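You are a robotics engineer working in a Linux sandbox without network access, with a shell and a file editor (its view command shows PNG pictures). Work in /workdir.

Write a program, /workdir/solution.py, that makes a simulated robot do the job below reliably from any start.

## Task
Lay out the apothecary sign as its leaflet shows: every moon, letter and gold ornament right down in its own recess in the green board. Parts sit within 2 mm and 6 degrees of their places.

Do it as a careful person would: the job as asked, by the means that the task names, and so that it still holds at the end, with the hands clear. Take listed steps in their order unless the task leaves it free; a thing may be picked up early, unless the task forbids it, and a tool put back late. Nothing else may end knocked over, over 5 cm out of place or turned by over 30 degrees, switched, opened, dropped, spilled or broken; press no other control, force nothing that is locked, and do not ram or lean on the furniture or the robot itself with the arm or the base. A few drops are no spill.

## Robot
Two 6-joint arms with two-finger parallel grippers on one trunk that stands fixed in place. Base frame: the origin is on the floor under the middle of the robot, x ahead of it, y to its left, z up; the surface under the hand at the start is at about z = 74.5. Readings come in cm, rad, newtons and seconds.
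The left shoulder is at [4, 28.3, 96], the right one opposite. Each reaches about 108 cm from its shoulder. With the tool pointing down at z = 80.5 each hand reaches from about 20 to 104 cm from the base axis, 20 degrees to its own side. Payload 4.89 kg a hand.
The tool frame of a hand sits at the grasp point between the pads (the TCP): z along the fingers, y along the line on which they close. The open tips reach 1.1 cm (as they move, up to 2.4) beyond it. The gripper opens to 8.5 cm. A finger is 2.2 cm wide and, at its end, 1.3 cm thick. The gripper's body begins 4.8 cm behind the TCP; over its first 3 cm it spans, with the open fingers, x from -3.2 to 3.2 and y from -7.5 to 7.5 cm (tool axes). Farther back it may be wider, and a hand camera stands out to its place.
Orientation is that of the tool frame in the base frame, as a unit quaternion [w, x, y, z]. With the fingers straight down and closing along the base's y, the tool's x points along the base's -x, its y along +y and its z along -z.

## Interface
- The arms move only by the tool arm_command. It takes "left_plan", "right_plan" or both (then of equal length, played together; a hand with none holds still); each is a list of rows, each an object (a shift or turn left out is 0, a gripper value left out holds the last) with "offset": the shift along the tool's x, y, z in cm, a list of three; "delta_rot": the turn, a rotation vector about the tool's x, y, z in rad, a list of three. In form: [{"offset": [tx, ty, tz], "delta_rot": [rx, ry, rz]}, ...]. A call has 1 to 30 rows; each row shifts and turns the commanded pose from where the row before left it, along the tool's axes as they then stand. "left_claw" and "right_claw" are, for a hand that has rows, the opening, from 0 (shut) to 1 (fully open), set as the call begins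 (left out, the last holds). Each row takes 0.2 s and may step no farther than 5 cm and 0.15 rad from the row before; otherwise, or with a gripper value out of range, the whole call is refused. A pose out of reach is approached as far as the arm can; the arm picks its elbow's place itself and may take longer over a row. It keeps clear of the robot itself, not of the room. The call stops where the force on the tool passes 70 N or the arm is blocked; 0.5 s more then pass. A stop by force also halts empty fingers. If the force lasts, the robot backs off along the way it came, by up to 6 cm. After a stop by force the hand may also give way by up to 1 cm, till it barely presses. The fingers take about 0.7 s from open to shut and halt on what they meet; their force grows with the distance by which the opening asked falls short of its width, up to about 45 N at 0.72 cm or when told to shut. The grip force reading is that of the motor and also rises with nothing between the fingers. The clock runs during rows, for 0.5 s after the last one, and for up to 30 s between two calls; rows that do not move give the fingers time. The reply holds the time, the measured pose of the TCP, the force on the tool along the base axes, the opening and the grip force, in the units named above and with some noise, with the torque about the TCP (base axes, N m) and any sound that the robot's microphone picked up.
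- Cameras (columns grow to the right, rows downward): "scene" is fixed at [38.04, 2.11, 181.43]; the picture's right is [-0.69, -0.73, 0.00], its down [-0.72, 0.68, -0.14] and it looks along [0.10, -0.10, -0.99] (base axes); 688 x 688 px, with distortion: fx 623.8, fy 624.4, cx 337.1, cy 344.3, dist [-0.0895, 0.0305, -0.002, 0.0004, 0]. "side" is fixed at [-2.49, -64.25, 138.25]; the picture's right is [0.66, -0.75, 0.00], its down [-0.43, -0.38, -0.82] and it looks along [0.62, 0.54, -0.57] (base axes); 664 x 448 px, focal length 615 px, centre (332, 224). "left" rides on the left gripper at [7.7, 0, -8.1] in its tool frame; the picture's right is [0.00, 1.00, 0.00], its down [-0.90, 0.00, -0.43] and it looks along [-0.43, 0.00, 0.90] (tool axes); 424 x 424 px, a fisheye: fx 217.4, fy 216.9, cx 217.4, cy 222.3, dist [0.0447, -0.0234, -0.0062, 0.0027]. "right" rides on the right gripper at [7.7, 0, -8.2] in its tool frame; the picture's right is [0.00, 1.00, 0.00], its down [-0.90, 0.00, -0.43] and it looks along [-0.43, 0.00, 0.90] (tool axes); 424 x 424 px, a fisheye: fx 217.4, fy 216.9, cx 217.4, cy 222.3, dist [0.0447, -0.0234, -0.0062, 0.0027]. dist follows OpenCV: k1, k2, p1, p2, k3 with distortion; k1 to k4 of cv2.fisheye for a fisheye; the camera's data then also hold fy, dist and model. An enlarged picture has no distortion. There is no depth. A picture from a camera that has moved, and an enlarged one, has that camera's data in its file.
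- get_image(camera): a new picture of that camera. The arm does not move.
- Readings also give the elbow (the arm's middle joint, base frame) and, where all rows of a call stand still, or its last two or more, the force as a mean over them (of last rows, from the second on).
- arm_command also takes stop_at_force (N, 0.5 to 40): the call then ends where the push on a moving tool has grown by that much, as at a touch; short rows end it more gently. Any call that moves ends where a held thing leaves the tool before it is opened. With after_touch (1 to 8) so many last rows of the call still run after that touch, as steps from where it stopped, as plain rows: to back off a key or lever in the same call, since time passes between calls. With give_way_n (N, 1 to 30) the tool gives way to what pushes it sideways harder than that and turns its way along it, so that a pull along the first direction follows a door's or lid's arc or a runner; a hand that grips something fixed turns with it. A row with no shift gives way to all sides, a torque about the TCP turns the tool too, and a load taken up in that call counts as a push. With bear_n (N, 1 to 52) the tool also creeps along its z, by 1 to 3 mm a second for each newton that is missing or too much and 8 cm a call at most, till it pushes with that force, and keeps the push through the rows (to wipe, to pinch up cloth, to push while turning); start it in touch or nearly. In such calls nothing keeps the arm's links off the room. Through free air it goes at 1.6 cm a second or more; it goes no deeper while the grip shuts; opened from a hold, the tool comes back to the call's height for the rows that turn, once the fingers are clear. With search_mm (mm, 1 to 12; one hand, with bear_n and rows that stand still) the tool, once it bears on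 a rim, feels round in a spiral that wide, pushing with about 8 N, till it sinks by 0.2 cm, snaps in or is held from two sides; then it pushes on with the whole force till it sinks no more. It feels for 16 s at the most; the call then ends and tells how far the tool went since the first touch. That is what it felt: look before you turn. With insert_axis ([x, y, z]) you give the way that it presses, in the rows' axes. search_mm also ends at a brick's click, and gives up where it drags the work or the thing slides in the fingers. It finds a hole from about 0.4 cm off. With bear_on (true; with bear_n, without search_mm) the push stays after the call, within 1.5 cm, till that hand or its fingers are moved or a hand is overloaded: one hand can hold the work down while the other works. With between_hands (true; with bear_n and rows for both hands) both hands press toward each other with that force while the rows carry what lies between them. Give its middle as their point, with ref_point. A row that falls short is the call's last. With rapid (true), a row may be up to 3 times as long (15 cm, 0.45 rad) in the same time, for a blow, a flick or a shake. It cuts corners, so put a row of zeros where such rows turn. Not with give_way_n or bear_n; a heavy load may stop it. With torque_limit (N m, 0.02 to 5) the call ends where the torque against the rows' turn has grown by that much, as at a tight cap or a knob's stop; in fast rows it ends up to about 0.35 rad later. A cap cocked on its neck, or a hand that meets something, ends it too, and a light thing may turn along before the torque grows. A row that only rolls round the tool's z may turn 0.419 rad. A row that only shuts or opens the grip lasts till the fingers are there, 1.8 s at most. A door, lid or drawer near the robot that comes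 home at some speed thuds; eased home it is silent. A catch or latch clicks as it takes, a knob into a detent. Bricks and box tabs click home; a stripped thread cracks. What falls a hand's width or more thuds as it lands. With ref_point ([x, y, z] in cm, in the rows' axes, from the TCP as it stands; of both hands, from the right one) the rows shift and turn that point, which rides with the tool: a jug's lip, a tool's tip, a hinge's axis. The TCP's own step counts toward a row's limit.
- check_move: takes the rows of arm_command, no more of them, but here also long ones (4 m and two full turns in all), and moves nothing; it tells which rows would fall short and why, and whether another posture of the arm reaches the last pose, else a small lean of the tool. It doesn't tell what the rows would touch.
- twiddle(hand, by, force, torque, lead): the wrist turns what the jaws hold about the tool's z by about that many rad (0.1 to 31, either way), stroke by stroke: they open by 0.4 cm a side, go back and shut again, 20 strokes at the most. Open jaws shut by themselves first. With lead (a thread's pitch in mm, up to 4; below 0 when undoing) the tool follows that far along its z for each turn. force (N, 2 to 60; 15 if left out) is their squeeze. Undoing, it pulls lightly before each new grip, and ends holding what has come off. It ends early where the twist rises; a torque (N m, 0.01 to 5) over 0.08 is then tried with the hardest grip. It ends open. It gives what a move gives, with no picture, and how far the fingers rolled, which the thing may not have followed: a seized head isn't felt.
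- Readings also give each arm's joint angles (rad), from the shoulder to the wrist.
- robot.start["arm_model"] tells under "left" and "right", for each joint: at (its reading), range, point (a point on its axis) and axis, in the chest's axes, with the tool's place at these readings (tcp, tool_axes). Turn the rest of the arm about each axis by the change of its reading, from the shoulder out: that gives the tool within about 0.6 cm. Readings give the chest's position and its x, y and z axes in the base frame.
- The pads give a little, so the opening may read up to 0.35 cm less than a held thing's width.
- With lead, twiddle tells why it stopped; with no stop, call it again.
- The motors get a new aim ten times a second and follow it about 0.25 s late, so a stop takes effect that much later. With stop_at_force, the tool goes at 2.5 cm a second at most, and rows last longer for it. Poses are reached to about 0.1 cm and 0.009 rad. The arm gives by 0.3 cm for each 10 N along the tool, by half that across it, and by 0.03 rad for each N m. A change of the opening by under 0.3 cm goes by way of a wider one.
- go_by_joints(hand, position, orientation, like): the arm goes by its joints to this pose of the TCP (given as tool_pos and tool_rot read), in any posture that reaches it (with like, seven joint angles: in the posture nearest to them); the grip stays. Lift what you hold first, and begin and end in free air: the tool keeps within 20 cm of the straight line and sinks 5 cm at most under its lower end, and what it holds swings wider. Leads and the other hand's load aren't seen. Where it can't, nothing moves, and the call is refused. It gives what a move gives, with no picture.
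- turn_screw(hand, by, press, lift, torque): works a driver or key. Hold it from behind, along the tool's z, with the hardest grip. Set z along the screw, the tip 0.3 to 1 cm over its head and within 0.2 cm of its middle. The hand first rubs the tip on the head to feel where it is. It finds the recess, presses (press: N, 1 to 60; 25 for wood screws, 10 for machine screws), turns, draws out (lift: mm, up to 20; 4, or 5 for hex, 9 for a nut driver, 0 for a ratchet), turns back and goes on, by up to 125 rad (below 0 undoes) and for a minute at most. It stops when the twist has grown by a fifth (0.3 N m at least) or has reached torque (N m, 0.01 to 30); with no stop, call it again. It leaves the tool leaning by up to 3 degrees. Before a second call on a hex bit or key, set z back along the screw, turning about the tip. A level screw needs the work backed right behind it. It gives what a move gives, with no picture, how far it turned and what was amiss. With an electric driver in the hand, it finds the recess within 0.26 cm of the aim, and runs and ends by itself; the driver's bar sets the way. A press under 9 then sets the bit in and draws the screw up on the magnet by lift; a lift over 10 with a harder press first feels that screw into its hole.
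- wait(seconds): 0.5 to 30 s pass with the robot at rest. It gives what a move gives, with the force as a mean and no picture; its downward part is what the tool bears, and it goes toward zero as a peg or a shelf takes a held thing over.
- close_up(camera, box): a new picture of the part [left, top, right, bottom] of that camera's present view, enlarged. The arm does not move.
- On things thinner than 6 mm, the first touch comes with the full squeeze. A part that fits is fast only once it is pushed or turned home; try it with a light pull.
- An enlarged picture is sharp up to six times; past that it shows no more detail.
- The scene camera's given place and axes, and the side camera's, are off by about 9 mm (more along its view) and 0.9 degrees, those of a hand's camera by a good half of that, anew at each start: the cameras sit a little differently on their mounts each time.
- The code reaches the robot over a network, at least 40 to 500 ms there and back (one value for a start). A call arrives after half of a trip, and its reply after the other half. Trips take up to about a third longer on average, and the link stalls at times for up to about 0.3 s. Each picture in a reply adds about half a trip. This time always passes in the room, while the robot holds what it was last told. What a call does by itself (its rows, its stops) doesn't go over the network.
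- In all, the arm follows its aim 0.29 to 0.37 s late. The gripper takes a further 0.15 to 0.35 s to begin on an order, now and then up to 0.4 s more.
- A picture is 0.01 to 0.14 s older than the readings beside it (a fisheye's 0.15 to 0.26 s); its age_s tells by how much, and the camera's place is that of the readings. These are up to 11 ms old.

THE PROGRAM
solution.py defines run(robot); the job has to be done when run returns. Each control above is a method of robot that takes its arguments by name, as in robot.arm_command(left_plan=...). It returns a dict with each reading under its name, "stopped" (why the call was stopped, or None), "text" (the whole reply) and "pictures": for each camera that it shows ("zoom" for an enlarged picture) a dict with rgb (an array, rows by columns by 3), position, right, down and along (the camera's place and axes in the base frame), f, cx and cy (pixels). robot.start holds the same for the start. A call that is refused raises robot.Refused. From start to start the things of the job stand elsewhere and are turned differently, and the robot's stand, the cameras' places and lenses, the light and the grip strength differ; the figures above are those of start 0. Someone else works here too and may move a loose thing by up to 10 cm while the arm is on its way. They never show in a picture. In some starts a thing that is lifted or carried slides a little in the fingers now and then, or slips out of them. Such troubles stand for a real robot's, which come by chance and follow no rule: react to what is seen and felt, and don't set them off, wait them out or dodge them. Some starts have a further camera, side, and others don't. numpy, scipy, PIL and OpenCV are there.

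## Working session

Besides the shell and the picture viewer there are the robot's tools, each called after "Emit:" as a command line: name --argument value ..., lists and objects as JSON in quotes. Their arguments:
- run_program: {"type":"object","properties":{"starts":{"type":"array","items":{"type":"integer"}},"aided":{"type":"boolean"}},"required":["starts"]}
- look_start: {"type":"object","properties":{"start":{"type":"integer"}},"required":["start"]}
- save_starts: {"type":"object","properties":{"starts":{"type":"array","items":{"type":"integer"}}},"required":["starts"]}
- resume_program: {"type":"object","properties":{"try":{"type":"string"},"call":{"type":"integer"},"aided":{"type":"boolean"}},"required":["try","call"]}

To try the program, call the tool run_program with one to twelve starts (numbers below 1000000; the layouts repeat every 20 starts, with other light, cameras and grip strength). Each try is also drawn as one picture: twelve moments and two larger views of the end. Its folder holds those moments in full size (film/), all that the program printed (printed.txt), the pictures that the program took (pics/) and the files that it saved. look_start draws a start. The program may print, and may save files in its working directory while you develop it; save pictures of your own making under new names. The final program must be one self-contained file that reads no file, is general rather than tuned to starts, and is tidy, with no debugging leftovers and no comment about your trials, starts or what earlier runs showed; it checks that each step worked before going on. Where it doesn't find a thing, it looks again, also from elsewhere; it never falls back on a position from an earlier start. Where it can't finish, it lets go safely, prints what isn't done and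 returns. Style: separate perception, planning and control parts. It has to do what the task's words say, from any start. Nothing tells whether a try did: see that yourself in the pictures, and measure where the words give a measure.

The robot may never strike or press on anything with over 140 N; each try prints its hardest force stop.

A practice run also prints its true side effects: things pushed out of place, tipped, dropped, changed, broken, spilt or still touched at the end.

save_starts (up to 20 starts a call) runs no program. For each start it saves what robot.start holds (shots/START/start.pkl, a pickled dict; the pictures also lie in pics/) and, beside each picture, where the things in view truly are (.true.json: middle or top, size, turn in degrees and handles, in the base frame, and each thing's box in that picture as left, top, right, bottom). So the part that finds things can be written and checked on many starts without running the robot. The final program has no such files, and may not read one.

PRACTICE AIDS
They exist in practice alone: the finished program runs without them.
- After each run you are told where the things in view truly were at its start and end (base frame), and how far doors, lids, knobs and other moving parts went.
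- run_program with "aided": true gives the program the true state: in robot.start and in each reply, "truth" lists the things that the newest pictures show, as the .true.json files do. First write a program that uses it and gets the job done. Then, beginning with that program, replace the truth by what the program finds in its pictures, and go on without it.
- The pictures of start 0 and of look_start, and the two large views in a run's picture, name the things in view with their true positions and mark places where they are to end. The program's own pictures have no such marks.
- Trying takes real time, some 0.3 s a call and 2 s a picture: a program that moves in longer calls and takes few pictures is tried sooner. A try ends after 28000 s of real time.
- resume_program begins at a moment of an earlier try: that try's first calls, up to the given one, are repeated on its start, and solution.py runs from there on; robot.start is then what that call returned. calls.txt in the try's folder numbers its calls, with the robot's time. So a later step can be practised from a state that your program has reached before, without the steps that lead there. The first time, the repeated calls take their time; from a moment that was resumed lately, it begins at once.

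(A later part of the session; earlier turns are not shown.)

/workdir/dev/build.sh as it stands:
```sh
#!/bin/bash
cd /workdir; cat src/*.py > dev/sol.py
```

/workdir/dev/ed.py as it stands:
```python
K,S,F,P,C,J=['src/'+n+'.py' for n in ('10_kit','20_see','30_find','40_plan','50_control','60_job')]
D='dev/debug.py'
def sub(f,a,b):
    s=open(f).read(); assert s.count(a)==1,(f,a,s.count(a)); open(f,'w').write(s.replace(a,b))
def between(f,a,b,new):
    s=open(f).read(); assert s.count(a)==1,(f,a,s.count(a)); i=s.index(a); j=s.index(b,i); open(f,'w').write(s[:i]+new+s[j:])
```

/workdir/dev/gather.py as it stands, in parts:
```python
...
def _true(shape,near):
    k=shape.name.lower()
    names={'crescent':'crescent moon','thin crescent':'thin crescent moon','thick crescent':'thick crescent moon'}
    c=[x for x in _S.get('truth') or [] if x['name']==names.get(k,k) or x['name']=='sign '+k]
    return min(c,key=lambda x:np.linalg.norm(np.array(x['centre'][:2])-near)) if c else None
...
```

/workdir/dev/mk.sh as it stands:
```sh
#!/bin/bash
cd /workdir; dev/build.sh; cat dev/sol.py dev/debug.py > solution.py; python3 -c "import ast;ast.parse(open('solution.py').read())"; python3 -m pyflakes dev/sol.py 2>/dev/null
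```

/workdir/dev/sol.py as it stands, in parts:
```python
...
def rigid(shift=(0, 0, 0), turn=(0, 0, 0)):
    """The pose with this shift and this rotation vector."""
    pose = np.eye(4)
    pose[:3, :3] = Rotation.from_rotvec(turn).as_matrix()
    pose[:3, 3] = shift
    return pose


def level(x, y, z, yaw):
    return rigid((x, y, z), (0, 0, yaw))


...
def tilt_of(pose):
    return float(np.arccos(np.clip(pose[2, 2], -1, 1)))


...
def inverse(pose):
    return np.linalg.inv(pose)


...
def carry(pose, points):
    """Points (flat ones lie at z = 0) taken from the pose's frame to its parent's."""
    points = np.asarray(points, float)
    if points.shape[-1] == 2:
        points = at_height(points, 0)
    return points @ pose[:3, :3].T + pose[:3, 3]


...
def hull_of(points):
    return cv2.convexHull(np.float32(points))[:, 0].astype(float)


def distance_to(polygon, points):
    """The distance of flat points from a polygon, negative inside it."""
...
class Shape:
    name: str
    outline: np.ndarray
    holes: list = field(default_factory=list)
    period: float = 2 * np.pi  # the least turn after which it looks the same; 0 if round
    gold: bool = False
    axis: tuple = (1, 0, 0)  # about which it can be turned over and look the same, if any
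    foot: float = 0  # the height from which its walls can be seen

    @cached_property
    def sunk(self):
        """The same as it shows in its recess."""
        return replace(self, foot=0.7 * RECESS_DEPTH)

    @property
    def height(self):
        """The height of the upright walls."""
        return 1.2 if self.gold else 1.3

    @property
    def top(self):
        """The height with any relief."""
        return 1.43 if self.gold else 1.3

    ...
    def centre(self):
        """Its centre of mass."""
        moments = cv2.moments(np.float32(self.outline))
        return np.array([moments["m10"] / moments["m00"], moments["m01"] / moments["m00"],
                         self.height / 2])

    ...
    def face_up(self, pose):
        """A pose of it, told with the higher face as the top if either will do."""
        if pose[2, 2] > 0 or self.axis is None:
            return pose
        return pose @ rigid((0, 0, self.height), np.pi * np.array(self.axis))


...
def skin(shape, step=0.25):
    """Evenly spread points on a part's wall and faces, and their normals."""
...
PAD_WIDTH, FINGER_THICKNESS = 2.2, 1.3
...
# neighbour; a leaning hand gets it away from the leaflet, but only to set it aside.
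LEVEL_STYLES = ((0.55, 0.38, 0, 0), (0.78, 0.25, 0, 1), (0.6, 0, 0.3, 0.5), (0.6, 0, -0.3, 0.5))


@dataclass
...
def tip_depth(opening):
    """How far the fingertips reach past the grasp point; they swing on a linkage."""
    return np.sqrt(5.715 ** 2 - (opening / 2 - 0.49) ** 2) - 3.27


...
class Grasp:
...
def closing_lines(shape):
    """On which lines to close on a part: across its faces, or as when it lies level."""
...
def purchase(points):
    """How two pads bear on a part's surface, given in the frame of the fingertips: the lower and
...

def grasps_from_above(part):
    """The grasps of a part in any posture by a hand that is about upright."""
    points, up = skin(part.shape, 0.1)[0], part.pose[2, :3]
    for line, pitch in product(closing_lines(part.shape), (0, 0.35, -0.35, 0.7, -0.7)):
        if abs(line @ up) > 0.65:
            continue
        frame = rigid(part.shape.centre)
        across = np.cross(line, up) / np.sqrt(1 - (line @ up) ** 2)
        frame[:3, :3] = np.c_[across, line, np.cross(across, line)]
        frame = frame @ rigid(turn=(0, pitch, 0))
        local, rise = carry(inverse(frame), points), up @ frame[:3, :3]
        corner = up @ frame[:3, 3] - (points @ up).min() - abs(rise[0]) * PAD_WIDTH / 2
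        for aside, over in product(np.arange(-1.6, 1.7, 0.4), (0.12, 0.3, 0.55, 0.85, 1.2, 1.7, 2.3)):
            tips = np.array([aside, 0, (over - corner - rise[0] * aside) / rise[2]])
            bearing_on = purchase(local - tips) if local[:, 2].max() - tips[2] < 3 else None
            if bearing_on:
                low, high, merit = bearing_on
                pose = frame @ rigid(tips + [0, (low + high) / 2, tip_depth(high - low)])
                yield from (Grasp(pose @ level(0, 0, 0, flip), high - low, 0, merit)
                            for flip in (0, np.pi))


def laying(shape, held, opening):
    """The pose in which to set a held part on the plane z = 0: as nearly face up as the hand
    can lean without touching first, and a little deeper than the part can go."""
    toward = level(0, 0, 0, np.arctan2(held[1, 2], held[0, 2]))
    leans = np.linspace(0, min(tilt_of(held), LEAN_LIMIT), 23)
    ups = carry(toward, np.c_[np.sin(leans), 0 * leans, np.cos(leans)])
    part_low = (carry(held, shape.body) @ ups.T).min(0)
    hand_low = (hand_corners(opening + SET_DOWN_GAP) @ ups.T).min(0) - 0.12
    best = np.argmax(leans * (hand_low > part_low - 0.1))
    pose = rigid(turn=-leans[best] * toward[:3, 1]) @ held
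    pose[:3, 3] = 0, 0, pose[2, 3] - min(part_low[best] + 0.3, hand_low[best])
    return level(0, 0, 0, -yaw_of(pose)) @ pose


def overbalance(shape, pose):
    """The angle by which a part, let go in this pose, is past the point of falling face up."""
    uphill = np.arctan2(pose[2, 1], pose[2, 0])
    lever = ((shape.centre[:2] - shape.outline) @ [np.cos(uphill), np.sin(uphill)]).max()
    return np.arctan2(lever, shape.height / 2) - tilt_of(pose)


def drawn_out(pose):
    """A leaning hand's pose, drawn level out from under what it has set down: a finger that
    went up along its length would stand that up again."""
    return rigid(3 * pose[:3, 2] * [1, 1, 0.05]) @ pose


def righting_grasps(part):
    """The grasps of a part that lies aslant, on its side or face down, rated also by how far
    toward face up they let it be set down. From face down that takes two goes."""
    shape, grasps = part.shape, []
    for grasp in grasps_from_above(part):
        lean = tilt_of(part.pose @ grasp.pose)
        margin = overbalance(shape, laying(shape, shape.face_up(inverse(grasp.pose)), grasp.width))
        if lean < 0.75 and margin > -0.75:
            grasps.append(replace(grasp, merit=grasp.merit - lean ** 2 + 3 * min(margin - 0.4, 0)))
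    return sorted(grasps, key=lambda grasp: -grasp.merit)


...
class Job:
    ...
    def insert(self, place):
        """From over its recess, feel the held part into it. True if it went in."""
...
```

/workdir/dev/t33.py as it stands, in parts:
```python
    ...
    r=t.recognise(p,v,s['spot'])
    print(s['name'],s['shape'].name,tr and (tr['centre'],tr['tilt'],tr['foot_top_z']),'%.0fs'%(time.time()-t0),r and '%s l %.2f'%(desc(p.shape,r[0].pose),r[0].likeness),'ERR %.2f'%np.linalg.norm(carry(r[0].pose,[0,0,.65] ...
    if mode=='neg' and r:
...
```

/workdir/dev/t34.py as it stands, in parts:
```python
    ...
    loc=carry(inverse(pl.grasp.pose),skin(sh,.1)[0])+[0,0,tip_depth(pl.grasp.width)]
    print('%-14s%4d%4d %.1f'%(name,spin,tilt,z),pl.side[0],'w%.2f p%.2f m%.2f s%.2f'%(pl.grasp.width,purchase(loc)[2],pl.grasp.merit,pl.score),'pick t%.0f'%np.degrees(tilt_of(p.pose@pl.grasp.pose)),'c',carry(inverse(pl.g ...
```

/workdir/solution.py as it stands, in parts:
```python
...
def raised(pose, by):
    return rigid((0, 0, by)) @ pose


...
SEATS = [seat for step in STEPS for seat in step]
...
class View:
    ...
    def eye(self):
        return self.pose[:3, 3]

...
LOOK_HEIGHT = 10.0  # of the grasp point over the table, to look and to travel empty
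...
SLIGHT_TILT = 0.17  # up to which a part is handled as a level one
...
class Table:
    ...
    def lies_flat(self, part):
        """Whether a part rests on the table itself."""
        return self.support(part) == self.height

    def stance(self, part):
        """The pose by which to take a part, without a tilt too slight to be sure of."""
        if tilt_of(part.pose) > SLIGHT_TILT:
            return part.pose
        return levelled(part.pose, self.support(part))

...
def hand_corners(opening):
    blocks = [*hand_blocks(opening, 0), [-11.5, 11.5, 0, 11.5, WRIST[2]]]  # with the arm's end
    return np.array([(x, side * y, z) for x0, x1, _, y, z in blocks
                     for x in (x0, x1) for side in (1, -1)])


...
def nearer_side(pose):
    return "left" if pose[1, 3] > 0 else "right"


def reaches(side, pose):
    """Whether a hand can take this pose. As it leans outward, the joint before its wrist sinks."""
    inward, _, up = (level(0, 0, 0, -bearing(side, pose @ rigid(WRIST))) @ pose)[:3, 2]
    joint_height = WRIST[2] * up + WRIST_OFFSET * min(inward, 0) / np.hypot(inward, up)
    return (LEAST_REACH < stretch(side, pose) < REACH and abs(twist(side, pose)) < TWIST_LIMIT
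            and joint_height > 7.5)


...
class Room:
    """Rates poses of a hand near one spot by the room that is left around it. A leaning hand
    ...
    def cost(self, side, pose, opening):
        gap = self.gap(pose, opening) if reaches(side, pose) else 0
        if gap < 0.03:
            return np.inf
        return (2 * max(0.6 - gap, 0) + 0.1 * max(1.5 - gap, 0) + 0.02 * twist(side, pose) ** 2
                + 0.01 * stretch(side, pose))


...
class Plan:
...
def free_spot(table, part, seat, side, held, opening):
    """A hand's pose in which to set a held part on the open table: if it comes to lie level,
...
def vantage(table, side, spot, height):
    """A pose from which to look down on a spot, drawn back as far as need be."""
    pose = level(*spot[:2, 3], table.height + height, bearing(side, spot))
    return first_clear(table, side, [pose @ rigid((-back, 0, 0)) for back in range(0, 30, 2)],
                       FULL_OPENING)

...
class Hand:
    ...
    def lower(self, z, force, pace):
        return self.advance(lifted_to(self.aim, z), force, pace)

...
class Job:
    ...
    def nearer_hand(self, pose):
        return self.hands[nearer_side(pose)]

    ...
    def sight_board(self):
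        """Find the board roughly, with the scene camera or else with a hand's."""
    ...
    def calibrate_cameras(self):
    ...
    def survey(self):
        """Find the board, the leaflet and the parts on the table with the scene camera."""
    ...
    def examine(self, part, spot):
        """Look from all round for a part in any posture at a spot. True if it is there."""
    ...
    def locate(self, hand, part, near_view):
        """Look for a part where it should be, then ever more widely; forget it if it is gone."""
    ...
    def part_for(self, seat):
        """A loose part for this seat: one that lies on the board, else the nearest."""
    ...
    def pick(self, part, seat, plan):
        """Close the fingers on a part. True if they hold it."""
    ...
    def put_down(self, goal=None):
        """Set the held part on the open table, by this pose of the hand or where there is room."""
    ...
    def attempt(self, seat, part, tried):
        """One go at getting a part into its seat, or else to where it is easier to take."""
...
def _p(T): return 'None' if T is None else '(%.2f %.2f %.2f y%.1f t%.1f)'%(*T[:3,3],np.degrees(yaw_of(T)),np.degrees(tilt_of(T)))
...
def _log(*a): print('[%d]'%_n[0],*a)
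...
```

```bash
cd /workdir && python3 - <<'E'
import sys; sys.path.insert(0,'dev')
from ed import *
between(P,'def overbalance(shape, pose):','def drawn_out(','')
sub(K,'''    @cached_property
    def radius(self):''','''    @cached_property
    def tipping(self):
        """The tilt under which it falls flat, whichever way it rolls as it falls."""
        return np.arctan2(-distance_to(hull_of(self.outline), self.centre[:2]), self.height / 2)

    @cached_property
    def radius(self):''')
sub(P,'''        margin = overbalance(shape, laying(shape, shape.face_up(inverse(grasp.pose)), grasp.width))
''','''        laid = laying(shape, shape.face_up(inverse(grasp.pose)), grasp.width)
        margin = shape.tipping - tilt_of(laid)
''')
between(P,'def grasps_from_above(part):','def laying(','''def grasps_from_above(part):
    """The grasps of a part in any posture by a hand that is about upright."""
    points, up = skin(part.shape, 0.1)[0], part.pose[2, :3]
    lines = [line for line in closing_lines(part.shape) if abs(line @ up) < 0.65]
    for line, pitch in product(lines, (0, 0.35, -0.35, 0.7, -0.7)):
        across = np.cross(line, up) / np.sqrt(1 - (line @ up) ** 2)
        frame = rigid(part.shape.centre)
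        frame[:3, :3] = np.c_[across, line, np.cross(across, line)]
        frame = frame @ rigid(turn=(0, pitch, 0))
        local, slopes = carry(inverse(frame), points), up @ frame[:3, :3]
        floor = (local @ slopes).min() + abs(slopes[0]) * PAD_WIDTH / 2
        for aside, height in product(np.linspace(-1.6, 1.6, 9), TIP_HEIGHTS):
            tips = np.array([aside, 0, (floor + height - slopes[0] * aside) / slopes[2]])
            if local[:, 2].max() - tips[2] < 3 and (contact := purchase(local - tips)):
                low, high, merit = contact
                pose = frame @ rigid(tips + [0, (low + high) / 2, tip_depth(high - low)])
                for flip in (0, np.pi):
                    yield Grasp(pose @ level(0, 0, 0, flip), high - low, 0, merit - abs(aside) / 10)


''')
sub(P,'''LEVEL_STYLES = (''','''LEVEL_STYLES = (''')
sub(P,'''(0.6, 0, -0.3, 0.5))
''','''(0.6, 0, -0.3, 0.5))
TIP_HEIGHTS = (0.12, 0.3, 0.55, 0.85, 1.2, 1.7, 2.3, 3.0)  # over the foot of a tumbled part
''')
E
dev/mk.sh; awk 'length>100{print FILENAME": "FNR}' src/*.py; sed -i "s/np.degrees(overbalance(sh,laid))/np.degrees(sh.tipping-tilt_of(laid))/" dev/t34.py
timeout 500 python3 dev/t34.py '[(90,90,74.5),(-90,90,74.5),(0,90,75.6),(-75,90,75.3),(70,65,75.3),(90,43,75.1),(-90,43,75.1),(0,20,75.1)]' 'thin crescent' crescent 'thick crescent' 'half moon' 'gibbous moon' 'full moon' 'letter A' 'letter I' 'letter E' & timeout 500 python3 dev/t34.py '[(90,90,74.5),(-90,90,74.5),(0,90,75.6),(180,90,75.6),(0,180,74.5),(0,180,75.6),(70,160,75.3),(70,65,75.3),(0,20,75.1)]' 'letter F' 'letter R' 'letter S' 'gold crest' 'left gold scroll' > /tmp/o2.txt; wait; cat /tmp/o2.txt
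```

```text
thin crescent   90  90 74.5 l w3.61 p0.70 m0.56 s-4.09 pick t20 c [ 0.  -0.  -0.1] put t51 rest 19 over 23 low 0.04 0.5s 0.0s
thin crescent  -90  90 74.5 l w3.53 p0.38 m0.13 s-4.56 pick t0 c [ 0.4 -0.   0.5] put t67 rest 23 over 19 low 0.08 0.2s 0.0s
thin crescent    0  90 75.6 l w0.92 p0.28 m0.04 s-4.68 pick t20 c [1.2  0.12 0.76] put t67 rest 3 over 39 low -0.30 0.3s 0.0s
thin crescent  -75  90 75.3 l w1.30 p0.70 m-0.72 s-5.50 pick t20 c [-0.8 -0.  -0.5] put t48 rest 42 over -0 low 0.05 0.6s 0.0s
thin crescent   70  65 75.3 l w3.61 p-0.02 m-0.36 s-6.06 pick t27 c [ 1.2  0.  -0.3] put t67 rest 16 over 25 low -0.30 0.7s 0.0s
thin crescent   90  43 75.1 l w3.61 p0.63 m0.63 s-4.09 pick t0 c [-0.   -0.    0.32] put t29 rest 14 over 28 low 0.07 0.3s 0.0s
thin crescent  -90  43 75.1 l w3.61 p0.15 m0.15 s-4.56 pick t0 c [0.   0.   0.35] put t29 rest 14 over 28 low 0.09 0.2s 0.0s
thin crescent    0  20 75.1 r w0.93 p0.46 m0.33 s-4.43 pick t20 c [ 0.   -0.12 -0.37] put t0 rest 0 over 42 low -0.30 0.4s 0.0s
crescent        90  90 74.5 l w4.08 p0.70 m0.58 s-4.00 pick t20 c [ 0.    0.   -0.13] put t57 rest 13 over 38 low 0.09 0.7s 0.0s
crescent       -90  90 74.5 l w4.03 p0.43 m0.39 s-4.30 pick t0 c [0.4  0.01 0.69] put t67 rest 23 over 28 low 0.07 0.3s 0.0s
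crescent         0  90 75.6 r w1.30 p0.70 m0.15 s-4.50 pick t20 c [-0.4  -0.   -1.28] put t54 rest 36 over 16 low -0.05 0.4s 0.0s
crescent       -75  90 75.3 l w1.30 p0.70 m-0.19 s-4.91 pick t0 c [ 0.    0.   -0.43] put t45 rest 45 over 6 low -0.05 0.6s 0.0s
crescent        70  65 75.3 l w1.30 p0.69 m-0.47 s-5.11 pick t25 c [ 0.8   0.   -0.68] put t45 rest 45 over 6 low 0.05 0.8s 0.0s
crescent        90  43 75.1 l w4.08 p0.70 m0.58 s-4.11 pick t20 c [ 0.    0.   -0.22] put t40 rest 23 over 28 low -0.30 0.5s 0.0s
crescent       -90  43 75.1 l w4.08 p0.08 m0.08 s-4.64 pick t0 c [ 0.   -0.    0.47] put t27 rest 16 over 36 low 0.09 0.2s 0.0s
crescent         0  20 75.1 r w1.29 p0.51 m0.39 s-4.43 pick t20 c [ 0.   -0.17  0.07] put t0 rest 0 over 51 low -0.30 0.4s 0.0s
thick crescent  90  90 74.5 l w4.27 p0.70 m0.58 s-4.00 pick t20 c [-0.   -0.   -0.22] put t60 rest 10 over 45 low 0.09 0.7s 0.0s
thick crescent -90  90 74.5 l w4.25 p0.57 m0.53 s-4.16 pick t0 c [0.4  0.   0.78] put t67 rest 23 over 32 low 0.07 0.3s 0.0s
thick crescent   0  90 75.6 r w1.30 p0.70 m0.32 s-4.33 pick t20 c [-0.4   0.   -1.17] put t54 rest 36 over 19 low -0.06 0.4s 0.0s
thick crescent -75  90 75.3 l w1.30 p0.70 m0.20 s-4.58 pick t20 c [-0.    0.   -0.74] put t51 rest 39 over 16 low 0.01 0.8s 0.0s
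thick crescent  70  65 75.3 l w4.27 p0.31 m0.21 s-4.61 pick t18 c [ 0.   -0.   -0.47] put t43 rest 20 over 34 low 0.06 0.7s 0.0s
thick crescent  90  43 75.1 l w4.27 p0.68 m0.68 s-4.04 pick t0 c [-0.   -0.    0.58] put t25 rest 18 over 37 low 0.07 0.4s 0.0s
thick crescent -90  43 75.1 l w4.27 p0.16 m0.16 s-4.56 pick t0 c [-0.   0.   0.5] put t27 rest 16 over 39 low 0.08 0.3s 0.0s
thick crescent   0  20 75.1 l w1.75 p0.61 m0.61 s-4.11 pick t0 c [-0.    0.15  0.78] put t11 rest 9 over 45 low 0.07 0.7s 0.1s
half moon       90  90 74.5 l w4.40 p0.70 m0.58 s-4.00 pick t20 c [-0.   -0.   -0.33] put t60 rest 10 over 46 low -0.01 1.0s 0.0s
half moon      -90  90 74.5 l w4.40 p0.50 m0.46 s-4.23 pick t0 c [ 0.4  -0.    0.82] put t67 rest 23 over 32 low 0.06 0.6s 0.0s
half moon        0  90 75.6 l w2.20 p0.70 m0.58 s-4.07 pick t20 c [0.   0.16 0.13] put t57 rest 13 over 42 low -0.03 0.8s 0.0s
half moon      -75  90 75.3 l w1.30 p0.70 m0.19 s-4.53 pick t0 c [ 0.    0.   -0.88] put t48 rest 42 over 13 low -0.17 0.7s 0.0s
half moon       70  65 75.3 l w4.40 p0.70 m0.60 s-4.22 pick t18 c [ 0.   -0.   -0.25] put t40 rest 23 over 32 low -0.30 0.7s 0.0s
half moon       90  43 75.1 l w4.40 p0.66 m0.66 s-4.06 pick t0 c [ 0.   -0.    0.79] put t22 rest 22 over 34 low 0.06 0.5s 0.0s
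half moon      -90  43 75.1 l w4.40 p0.28 m0.28 s-4.44 pick t0 c [-0.    0.    0.56] put t25 rest 18 over 38 low 0.07 0.3s 0.0s
half moon        0  20 75.1 l w2.20 p0.70 m0.70 s-4.02 pick t0 c [-0.    0.16  0.51] put t16 rest 4 over 52 low 0.08 1.2s 0.0s
gibbous moon    90  90 74.5 l w1.30 p0.70 m0.70 s-3.91 pick t0 c [ 0.    0.   -0.57] put t48 rest 42 over 25 low -0.17 2.6s 0.0s
gibbous moon   -90  90 74.5 l w1.30 p0.70 m0.70 s-3.91 pick t0 c [ 0.    0.   -0.73] put t48 rest 42 over 25 low -0.17 2.0s 0.0s
gibbous moon     0  90 75.6 l w1.30 p0.70 m0.70 s-4.03 pick t0 c [ 0.   0.  -0.1] put t48 rest 42 over 25 low -0.17 1.4s 0.0s
gibbous moon   -75  90 75.3 l w1.30 p0.70 m0.70 s-4.03 pick t0 c [ 0.    0.   -0.64] put t48 rest 42 over 25 low -0.17 2.2s 0.0s
gibbous moon    70  65 75.3 l w4.29 p0.70 m0.70 s-4.02 pick t0 c [-0.   -0.11  1.02] put t35 rest 30 over 38 low 0.04 2.0s 0.0s
gibbous moon    90  43 75.1 l w4.40 p0.70 m0.70 s-4.02 pick t0 c [-0.   -0.    1.07] put t20 rest 23 over 44 low 0.08 3.3s 0.0s
gibbous moon   -90  43 75.1 l w4.40 p0.70 m0.70 s-4.02 pick t0 c [-0.    0.    0.96] put t20 rest 23 over 44 low 0.04 2.0s 0.0s
gibbous moon     0  20 75.1 l w3.36 p0.70 m0.70 s-4.01 pick t3 c [-0.    0.06  0.51] put t17 rest 3 over 65 low 0.08 3.7s 0.0s
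full moon       90  90 74.5 l w1.30 p0.70 m0.70 s-3.91 pick t0 c [0.  0.  0.5] put t45 rest 45 over 28 low -0.04 2.0s 0.0s
full moon      -90  90 74.5 l w1.30 p0.70 m0.70 s-3.91 pick t0 c [0.  0.  0.5] put t45 rest 45 over 28 low -0.04 1.9s 0.0s
full moon        0  90 75.6 l w4.40 p0.70 m0.70 s-4.02 pick t0 c [0.  0.  0.5] put t45 rest 45 over 28 low 0.06 2.3s 0.0s
full moon      -75  90 75.3 l w4.44 p0.70 m0.69 s-4.02 pick t5 c [0.  0.  0.5] put t45 rest 45 over 28 low 0.07 2.1s 0.0s
full moon       70  65 75.3 l w4.40 p0.70 m0.70 s-4.02 pick t0 c [-0.   -0.    0.56] put t41 rest 24 over 50 low -0.14 2.2s 0.0s
full moon       90  43 75.1 l w4.44 p0.70 m0.69 s-4.02 pick t7 c [-0.   -0.    0.78] put t29 rest 14 over 60 low 0.06 4.5s 0.0s
full moon      -90  43 75.1 l w4.44 p0.70 m0.69 s-4.02 pick t7 c [-0.    0.    0.78] put t29 rest 14 over 60 low 0.06 4.7s 0.0s
full moon        0  20 75.1 l w4.44 p0.70 m0.70 s-4.01 pick t3 c [0.   0.   0.51] put t18 rest 2 over 72 low 0.09 9.0s 0.0s
letter A        90  90 74.5 l w3.30 p0.70 m0.66 s-4.03 pick t0 c [ 0.4  -0.15  1.35] put t67 rest 23 over 32 low 0.07 0.9s 0.0s
letter A       -90  90 74.5 l w3.30 p0.70 m0.66 s-4.03 pick t0 c [0.4  0.15 1.36] put t67 rest 23 over 32 low 0.08 0.7s 0.0s
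letter A         0  90 75.6 r w1.30 p0.70 m0.17 s-4.47 pick t20 c [ 0.4   0.   -0.76] put t51 rest 39 over 16 low 0.06 0.9s 0.0s
letter A       -75  90 75.3 l w3.62 p0.70 m0.49 s-4.19 pick t24 c [-0.4   0.09 -0.17] put t54 rest 16 over 39 low 0.01 1.1s 0.0s
letter A        70  65 75.3 l w3.62 p0.70 m0.68 s-4.02 pick t7 c [-0.   -0.09  1.07] put t38 rest 27 over 28 low 0.10 0.8s 0.0s
letter A        90  43 75.1 l w3.30 p0.70 m0.70 s-4.02 pick t0 c [-0.    0.15  0.89] put t20 rest 23 over 31 low 0.04 1.1s 0.0s
letter A       -90  43 75.1 l w3.30 p0.70 m0.70 s-4.02 pick t0 c [-0.   -0.15  0.9 ] put t20 rest 23 over 31 low 0.05 1.1s 0.0s
letter A         0  20 75.1 l w2.77 p-0.03 m-0.08 s-4.79 pick t7 c [-0.4   0.45 -0.09] put t19 rest 0 over 55 low -0.30 1.5s 0.0s
letter I        90  90 74.5 l w3.30 p0.70 m0.70 s-3.99 pick t0 c [0. 0. 0.] put t61 rest 29 over 23 low 0.05 0.8s 0.0s
letter I       -90  90 74.5 l w3.30 p0.70 m0.70 s-3.99 pick t0 c [0. 0. 0.] put t61 rest 29 over 23 low 0.05 0.6s 0.0s
letter I         0  90 75.6 l w1.70 p0.70 m0.58 s-4.07 pick t20 c [-0.    0.   -1.09] put t67 rest 3 over 49 low -0.06 0.7s 0.0s
letter I       -75  90 75.3 r w3.30 p0.65 m0.58 s-4.13 pick t15 c [ 0.    0.   -0.48] put t67 rest 23 over 30 low -0.02 0.8s 0.0s
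letter I        70  65 75.3 l w3.68 p0.70 m0.69 s-4.02 pick t5 c [0.   0.01 0.63] put t38 rest 27 over 26 low -0.04 0.8s 0.0s
letter I        90  43 75.1 l w3.30 p0.70 m0.70 s-4.02 pick t0 c [-0.    0.    0.47] put t25 rest 18 over 35 low 0.05 0.9s 0.0s
letter I       -90  43 75.1 l w3.30 p0.70 m0.70 s-4.02 pick t0 c [-0.    0.    0.47] put t25 rest 18 over 35 low 0.05 0.9s 0.0s
letter I         0  20 75.1 l w1.70 p0.70 m0.70 s-4.02 pick t0 c [ 0.   -0.    0.61] put t13 rest 7 over 45 low 0.06 1.4s 0.0s
letter E        90  90 74.5 l w3.30 p0.70 m0.70 s-3.99 pick t0 c [0.   0.   0.21] put t61 rest 29 over 29 low 0.05 1.2s 0.0s
letter E       -90  90 74.5 l w3.30 p0.70 m0.70 s-3.99 pick t0 c [-0.    0.    0.59] put t61 rest 29 over 29 low 0.05 1.0s 0.0s
letter E         0  90 75.6 l w2.50 p0.70 m0.58 s-4.07 pick t20 c [-0.   -0.19 -1.09] put t67 rest 3 over 55 low -0.07 1.0s 0.0s
letter E       -75  90 75.3 r w3.30 p0.70 m0.63 s-4.08 pick t15 c [ 0.    0.   -0.51] put t67 rest 23 over 36 low -0.26 1.2s 0.0s
letter E        70  65 75.3 l w3.30 p0.70 m0.60 s-4.18 pick t18 c [ 0.   -0.   -0.06] put t40 rest 23 over 35 low -0.30 1.1s 0.0s
letter E        90  43 75.1 l w3.30 p0.70 m0.70 s-4.02 pick t0 c [-0.    0.    0.61] put t23 rest 20 over 39 low 0.06 1.3s 0.0s
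letter E       -90  43 75.1 l w3.30 p0.70 m0.70 s-4.02 pick t0 c [-0.    0.    0.87] put t20 rest 23 over 35 low 0.05 1.2s 0.0s
letter E         0  20 75.1 l w2.50 p0.70 m0.70 s-4.02 pick t0 c [ 0.   -0.19  0.61] put t14 rest 6 over 52 low 0.08 1.5s 0.0s
letter F        90  90 74.5 l w1.98 p0.70 m0.70 s-3.98 pick t0 c [-0.   -0.29 -0.29] put t67 rest 23 over 32 low 0.05 0.9s 0.0s
letter F       -90  90 74.5 l w3.30 p0.70 m0.70 s-3.99 pick t0 c [ 0.   -0.37  0.74] put t61 rest 29 over 25 low 0.05 1.4s 0.0s
letter F         0  90 75.6 r w2.50 p0.70 m0.70 s-4.08 pick t0 c [0.   0.34 1.17] put t61 rest 29 over 25 low 0.07 1.0s 0.0s
letter F       180  90 75.6 r w2.15 p0.70 m0.70 s-4.08 pick t0 c [ 0.   -0.16  0.08] put t67 rest 23 over 32 low 0.05 0.9s 0.0s
letter F         0 180 74.5 l w0.66 p0.42 m-2.08 s-6.69 pick t40 c [ 0.4   0.58 -1.13] put t70 rest 69 over -15 low -0.06 0.7s 0.0s
letter F         0 180 75.6 l w0.66 p0.42 m-2.08 s-6.72 pick t40 c [ 0.4   0.58 -1.13] put t70 rest 69 over -15 low -0.06 0.7s 0.0s
letter F        70 160 75.3 r w1.98 p0.70 m-0.96 s-5.88 pick t41 c [-0.   -0.29 -0.57] put t67 rest 54 over 1 low -0.23 0.8s 0.0s
letter F        70  65 75.3 l w1.98 p0.70 m0.60 s-4.18 pick t18 c [-0.    0.29 -0.7 ] put t43 rest 20 over 34 low -0.23 1.0s 0.0s
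letter F         0  20 75.1 l w2.50 p0.70 m0.70 s-4.01 pick t0 c [ 0.   -0.34  0.73] put t12 rest 8 over 46 low 0.07 2.0s 0.0s
letter R        90  90 74.5 l w3.30 p0.70 m0.66 s-4.03 pick t0 c [0.4  0.14 0.99] put t67 rest 23 over 37 low 0.08 1.3s 0.0s
letter R       -90  90 74.5 l w3.30 p0.70 m0.70 s-3.99 pick t0 c [ 0.   -0.14  0.64] put t61 rest 29 over 30 low 0.05 1.5s 0.0s
letter R         0  90 75.6 r w2.40 p0.70 m0.70 s-4.08 pick t0 c [0.   0.09 0.94] put t61 rest 29 over 30 low 0.07 0.9s 0.0s
letter R       180  90 75.6 r w2.60 p0.70 m0.70 s-4.08 pick t0 c [ 0.   -0.19  0.66] put t61 rest 29 over 30 low 0.06 1.0s 0.1s
letter R         0 180 74.5 l w3.30 p0.61 m-1.77 s-6.58 pick t40 c [ 0.   -0.14 -0.47] put t67 rest 73 over -13 low -0.30 1.2s 0.0s
letter R         0 180 75.6 r w3.30 p0.61 m-1.77 s-6.67 pick t40 c [ 0.   -0.14 -0.47] put t67 rest 73 over -13 low -0.30 1.1s 0.0s
letter R        70 160 75.3 r w3.97 p0.43 m-1.03 s-6.07 pick t40 c [-0.8   0.15  0.17] put t67 rest 54 over 6 low -0.08 1.0s 0.0s
letter R        70  65 75.3 l w1.30 p0.65 m0.31 s-4.27 pick t32 c [ 0.4   0.   -1.19] put t54 rest 36 over 24 low 0.09 1.5s 0.0s
letter R         0  20 75.1 l w2.40 p0.69 m0.69 s-4.02 pick t0 c [ 0.   -0.09  0.01] put t20 rest 0 over 60 low -0.21 2.6s 0.0s
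letter S        90  90 74.5 l w3.29 p0.70 m0.69 s-4.02 pick t6 c [ 0.   -0.02  0.48] put t61 rest 29 over 33 low 0.09 2.5s 0.0s
letter S       -90  90 74.5 l w3.29 p0.70 m0.69 s-4.02 pick t6 c [0.   0.02 0.69] put t54 rest 36 over 27 low 0.06 1.5s 0.0s
letter S         0  90 75.6 r w1.30 p0.70 m0.58 s-4.07 pick t20 c [-0.    0.   -1.11] put t51 rest 39 over 23 low -0.03 0.7s 0.0s
letter S       180  90 75.6 r w1.30 p0.70 m0.58 s-4.07 pick t20 c [ 0.    0.   -1.07] put t51 rest 39 over 23 low -0.01 0.7s 0.0s
letter S         0 180 74.5 l w3.10 p0.07 m-2.21 s-6.73 pick t40 c [-0.4   0.   -0.13] put t67 rest 73 over -10 low -0.30 0.9s 0.0s
letter S         0 180 75.6 r w3.25 p0.57 m-1.71 s-6.58 pick t40 c [-0.4   0.02 -0.13] put t67 rest 73 over -10 low -0.20 1.2s 0.0s
letter S        70 160 75.3 r w3.10 p0.42 m-1.03 s-5.83 pick t40 c [-0.8  -0.    0.14] put t64 rest 56 over 6 low 0.05 1.3s 0.0s
letter S        70  65 75.3 l w3.17 p0.70 m0.70 s-4.02 pick t0 c [-0.   0.   1.2] put t27 rest 38 over 24 low 0.06 2.3s 0.0s
letter S         0  20 75.1 l w2.36 p0.70 m0.57 s-4.12 pick t5 c [ 1.2  -0.25  0.3 ] put t13 rest 6 over 56 low 0.06 3.1s 0.0s
gold crest      90  90 74.5 l w1.20 p0.70 m0.21 s-4.28 pick t40 c [-0.   -0.    0.21] put t54 rest 36 over 36 low -0.16 0.3s 0.0s
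gold crest     -90  90 74.5 l w1.20 p0.70 m0.09 s-4.38 pick t40 c [ 1.2   0.   -0.83] put t54 rest 36 over 36 low 0.05 0.1s 0.0s
gold crest       0  90 75.6 l w1.20 p0.70 m0.70 s-4.02 pick t0 c [ 0.    0.   -0.26] put t48 rest 42 over 30 low -0.17 0.5s 0.0s
gold crest     180  90 75.6 l w1.20 p0.70 m0.70 s-4.02 pick t0 c [0.   0.   0.66] put t48 rest 42 over 30 low -0.17 0.2s 0.0s
gold crest       0 180 74.5 l w4.81 p0.58 m-1.03 s-5.73 pick t40 c [-0.4   0.55  0.04] put t70 rest 69 over 2 low -0.30 0.1s 0.0s
gold crest       0 180 75.6 r w4.81 p0.58 m-1.03 s-5.81 pick t40 c [-0.4   0.55  0.04] put t70 rest 69 over 2 low -0.30 0.1s 0.0s
gold crest      70 160 75.3 r w4.81 p0.24 m-1.10 s-5.96 pick t22 c [-0.4  -0.55 -0.  ] put t70 rest 71 over 1 low -0.30 0.2s 0.0s
gold crest      70  65 75.3 l w1.20 p0.70 m0.36 s-4.24 pick t32 c [0.4  0.   0.51] put t54 rest 36 over 36 low 0.02 0.1s 0.0s
gold crest       0  20 75.1 r w4.81 p0.03 m-0.13 s-5.40 pick t20 c [ 0.4  -0.55 -0.47] put t1 rest 0 over 72 low -0.30 0.4s 0.0s
left gold scroll  90  90 74.5 l w1.20 p0.70 m0.54 s-4.00 pick t20 c [ 0.4   0.   -0.59] put t58 rest 32 over 35 low -0.02 0.5s 0.0s
left gold scroll -90  90 74.5 l w1.20 p0.70 m0.46 s-4.08 pick t20 c [ 1.2  0.  -0.6] put t58 rest 32 over 35 low 0.05 0.1s 0.0s
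left gold scroll   0  90 75.6 l w1.20 p0.70 m0.70 s-4.02 pick t0 c [0.   0.   0.48] put t48 rest 42 over 26 low -0.15 0.3s 0.0s
left gold scroll 180  90 75.6 l w1.20 p0.70 m0.70 s-4.03 pick t0 c [ 0.    0.   -0.08] put t48 rest 42 over 26 low -0.15 0.4s 0.0s
left gold scroll   0 180 74.5 l w3.43 p0.17 m-1.66 s-6.30 pick t40 c [-0.4   0.26  0.04] put t70 rest 69 over -2 low -0.30 0.2s 0.0s
left gold scroll   0 180 75.6 r w3.42 p0.56 m-1.27 s-6.30 pick t40 c [-0.4  -0.26 -0.2 ] put t70 rest 69 over -2 low -0.30 0.3s 0.0s
left gold scroll  70 160 75.3 r w3.41 p0.57 m-0.29 s-5.04 pick t40 c [ 0.8  -0.27 -0.38] put t70 rest 50 over 17 low -0.30 0.3s 0.0s
left gold scroll  70  65 75.3 r w3.43 p0.70 m0.53 s-4.18 pick t24 c [0.   0.26 0.12] put t40 rest 4 over 63 low -0.02 0.1s 0.0s
left gold scroll   0  20 75.1 r w3.43 p0.70 m0.62 s-4.17 pick t16 c [ 0.   -0.26 -0.19] put t12 rest 0 over 67 low -0.30 0.7s 0.0s
```

```bash
cd /workdir && cat > dev/side.py <<'E'

# ---- stands parts on their sides on purpose, then lets the program right them
_LIMIT=1100
def _true(shape,near):
    k=shape.name.lower()
    names={'crescent':'crescent moon','thin crescent':'thin crescent moon','thick crescent':'thick crescent moon'}
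    c=[x for x in _S.get('truth') or [] if x['name']==names.get(k,k) or x['name']=='sign '+k]
    x=min(c,key=lambda x:np.linalg.norm(np.array(x['centre'][:2])-near)) if c else None
    return x and (x['centre'],x['yaw'],x['tilt'],x['foot_top_z'])
def _stand(j,seat,part,spin):
    t=j.table; h=j.nearer_hand(part.pose); u=np.array([np.cos(spin),np.sin(spin),0]); sh=part.shape
    room=Room(t,part.pose,part,True)
    gs=[g for g in grasps_from_above(part) if abs(g.pose[:3,1]@u)<.12 and g.pose[:3,2]@u>.5]
    if not gs: return False
    g=max(gs,key=lambda g:g.merit+.3*(g.pose[:3,2]@u)-room.cost(h.side,part.pose@g.pose,g.width+.8))
    if not j.pick(part,seat,Plan(h.side,g,g.width+.9,None,0)): return False
    held=inverse(g.pose); spot=free_spot(t,part,seat,h.side,held,g.width)
    R=np.eye(4); R[:3,:3]=np.array([np.cross([0,0,1],u),[0,0,1],u]); hand=R@g.pose
    low=min(carry(R,sh.body)[:,2].min()+.1,carry(hand,hand_corners(g.width+.8))[:,2].min()-.12)
    there=Room(t,spot,part,True,t.height)
    poses=[level(*spot[:2,3],t.height-low,a)@hand for a in np.arange(0,6.2,.4)]
    j.put_down(min(poses,key=lambda p:there.cost(h.side,p,g.width+.8)+(not reaches(h.side,raised(p,8)))))
    return True
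_lines=closing_lines
def _do(j):
    global closing_lines
    j.sight_board(); j.calibrate_cameras(); j.survey(); t=j.table
    for i,spin,kind in CASES:
        seat=SEATS[i]; part=j.part_for(seat)
        def loc(): return j.locate(j.nearer_hand(part.pose),part,vantage(t,nearer_side(part.pose),part.pose,LOOK_HEIGHT))
        if part is None or not loc() or not t.lies_flat(part): _log('SKIP',seat.shape.name); continue
        part.pose=t.stance(part)
        if not _stand(j,seat,part,np.radians(spin)): _log('NO STAND',seat.shape.name); continue
        ok=j.examine(part,part.pose[:3,3]); _log('STOOD',seat.shape.name,spin,kind,ok,_p(part.pose),_true(part.shape,part.pose[:2,3]))
        if not ok and not loc(): continue
        tried=[]; k=0
        if kind=='p': closing_lines=lambda s:_lines(s)[:1]
        while k<3 and tilt_of(part.pose)>SLIGHT_TILT:
            _loc=Job.locate; Job.locate=lambda *a:True; j.attempt(seat,part,tried); Job.locate=_loc; k+=1
            if not loc(): _log('GONE'); break
            _log('AFTER',k,part.shape.name,t.lies_flat(part),_p(part.pose),_true(part.shape,part.pose[:2,3]))
        closing_lines=_lines
Job.do=_do
E
dev/mk.sh; sed "s/CASES/[(3,0,''),(3,180,''),(4,0,''),(4,180,''),(4,0,'p'),(5,0,'p'),(0,180,'p'),(0,0,''),(1,0,''),(2,0,''),(7,90,''),(12,0,''),(14,90,''),(15,90,'')]/" dev/side.py >> solution.py
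```

```text
(no output)
```

Emit:
run_program --starts '[1,17]' --aided true

```text
start 1: the program ran to its end; ended at 1355 s after 538 calls; force stops 0; side effects: none; picture: runs/025_start1/film.png
truly, at the start (base frame, cm): recessed sign board middle [64.9, -2.5, 75.2], turned -91.0 degrees; full moon middle [53.6, 37.3, 75.1], turned 127.0 degrees; gibbous moon middle [50.9, -26.3, 75.1], turned -178.0 degrees; half moon middle [51.2, -34.4, 75.1], turned -109.0 degrees; thick crescent moon middle [47.6, 22.2, 75.1], turned 58.0 degrees; crescent moon middle [46.9, -18.4, 75.1], turned 34.0 degrees; thin crescent moon middle [60.4, 33.0, 75.1], turned 34.0 degrees; sign letter a middle [74.4, 36.6, 75.1], turned -61.0 degrees; sign letter f middle [57.7, 24.6, 75.1], turned -80.0 degrees; sign letter a middle [50.8, -44.0, 75.1], turned 162.0 degrees; sign letter e middle [71.1, 30.5, 75.1], turned -127.0 degrees; sign letter r middle [46.7, 32.6, 75.1], turned 163.0 degrees; sign letter i middle [60.6, -38.5, 75.1], turned 37.0 degrees; sign letter e middle [60.4, -30.6, 75.1], turned 98.0 degrees; sign letter s middle [45.8, -10.3, 75.1], turned -162.0 degrees; gold scroll middle [70.1, -28.0, 75.2], turned 85.0 degrees
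truly, at the end (base frame, cm): recessed sign board middle [64.9, -2.5, 75.2], turned -91.0 degrees; full moon middle [62.6, 38.9, 75.1], turned 70.0 degrees; gibbous moon middle [48.4, -26.4, 75.1], turned -178.0 degrees; half moon middle [54.4, -34.5, 75.1], turned -120.0 degrees; thick crescent moon middle [49.8, 21.1, 75.1], turned 26.0 degrees; crescent moon middle [57.7, -24.0, 75.3], turned -30.0 degrees; thin crescent moon middle [60.5, 32.6, 75.1], turned 59.0 degrees; sign letter a middle [74.4, 36.6, 75.1], turned -61.0 degrees; sign letter f middle [53.3, 22.3, 75.1], turned 48.0 degrees; sign letter a middle [50.8, -44.0, 75.1], turned 162.0 degrees; sign letter e middle [71.1, 30.5, 75.1], turned -127.0 degrees; sign letter r middle [46.7, 32.6, 75.1], turned 163.0 degrees; sign letter i middle [60.6, -38.5, 75.1], turned 37.0 degrees; sign letter e middle [60.4, -30.6, 75.1], turned 98.0 degrees; sign letter s middle [45.8, -10.3, 75.1], turned -162.0 degrees; gold scroll middle [70.1, -28.0, 75.2], turned 85.0 degrees
s.
Not done: the letter E is not in its recess.
Not done: the letter F is not in its recess.
Not done: the letter A is not in its recess.
Not done: the gold crest is not in its recess.
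Not done: the left gold scroll is not in its recess.
Not done: the right gold scroll is not in its recess.
cpu 259
...................................................................................................
...................................................................................................
...................................................................................................
...................................................................................................
...................................................................................................
...................................................................................................
...................................................................................................
...................................................................................................
...................................................................................................
...................................................................................................
...................................................................................................
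...................................................................................................
...................................................................................................
...................................................................................................
...................................................................................................
...................................................................................................
...................................................................................................
...................................................................................................
...................................................................................................
...................................................................................................
...................................................................................................
...................................................................................................

start 17: the program ran to its end; ended at 1379 s after 544 calls; force stops 0; side effects: none; picture: runs/025_start17/film.png
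truly, at the start (base frame, cm): recessed sign board middle [63.7, 6.8, 75.2], turned -93.0 degrees; full moon middle [43.3, 44.3, 75.1], turned 157.0 degrees; gibbous moon middle [50.7, -21.8, 75.1], turned 107.0 degrees; half moon middle [50.3, -31.5, 75.1], turned 30.0 degrees; thick crescent moon middle [50.5, 31.9, 75.1], turned -97.0 degrees; crescent moon middle [60.6, -15.9, 75.1], turned -154.0 degrees; thin crescent moon middle [57.0, 34.0, 75.1], turned -120.0 degrees; sign letter a middle [71.4, 42.8, 75.1], turned 97.0 degrees; sign letter f middle [64.4, 32.7, 75.1], turned 92.0 degrees; sign letter a middle [44.1, -26.5, 75.1], turned 146.0 degrees; sign letter e middle [54.7, 43.0, 75.1], turned -31.0 degrees; sign letter r middle [46.8, 37.7, 75.1], turned -31.0 degrees; sign letter i middle [65.5, -31.8, 75.1], turned -28.0 degrees; sign letter e middle [65.4, -25.3, 75.1], turned 109.0 degrees; sign letter s middle [48.8, -15.3, 75.1], turned -122.0 degrees; gold scroll middle [69.2, -17.2, 75.2], turned -17.0 degrees
truly, at the end (base frame, cm): recessed sign board middle [63.7, 6.8, 75.2], turned -93.0 degrees; full moon middle [45.1, 44.5, 75.1], turned -135.0 degrees; gibbous moon middle [47.1, -21.5, 75.1], turned 162.0 degrees; half moon middle [59.4, -15.6, 75.6], turned 118.0 degrees; thick crescent moon middle [50.5, 32.1, 75.1], turned 70.0 degrees; crescent moon middle [59.3, -18.6, 75.3], turned -12.0 degrees; thin crescent moon middle [46.0, 28.2, 75.1], turned -123.0 degrees; sign letter a middle [71.4, 42.8, 75.1], turned 97.0 degrees; sign letter f middle [63.0, 31.2, 75.7], turned 70.0 degrees; sign letter a middle [44.1, -26.5, 75.1], turned 146.0 degrees; sign letter e middle [54.7, 43.0, 75.1], turned -31.0 degrees; sign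 letter r middle [46.8, 37.7, 75.1], turned -31.0 degrees; sign letter i middle [65.5, -31.8, 75.1], turned -28.0 degrees; sign letter e middle [65.4, -25.3, 75.1], turned 109.0 degrees; sign letter s middle [48.8, -15.3, 75.1], turned -122.0 degrees; gold scroll middle [69.2, -17.2, 75.2], turned -17.0 degrees
s.
Not done: the letter E is not in its recess.
Not done: the letter F is not in its recess.
Not done: the letter A is not in its recess.
Not done: the gold crest is not in its recess.
Not done: the left gold scroll is not in its recess.
Not done: the right gold scroll is not in its recess.
cpu 323
...................................................................................................
...................................................................................................
...................................................................................................
...................................................................................................
...................................................................................................
...................................................................................................
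...................................................................................................
...................................................................................................
...................................................................................................
...................................................................................................
...................................................................................................
...................................................................................................
...................................................................................................
...................................................................................................
...................................................................................................
...................................................................................................
...................................................................................................
...................................................................................................
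...................................................................................................
...................................................................................................
...................................................................................................
...................................................................................................
```

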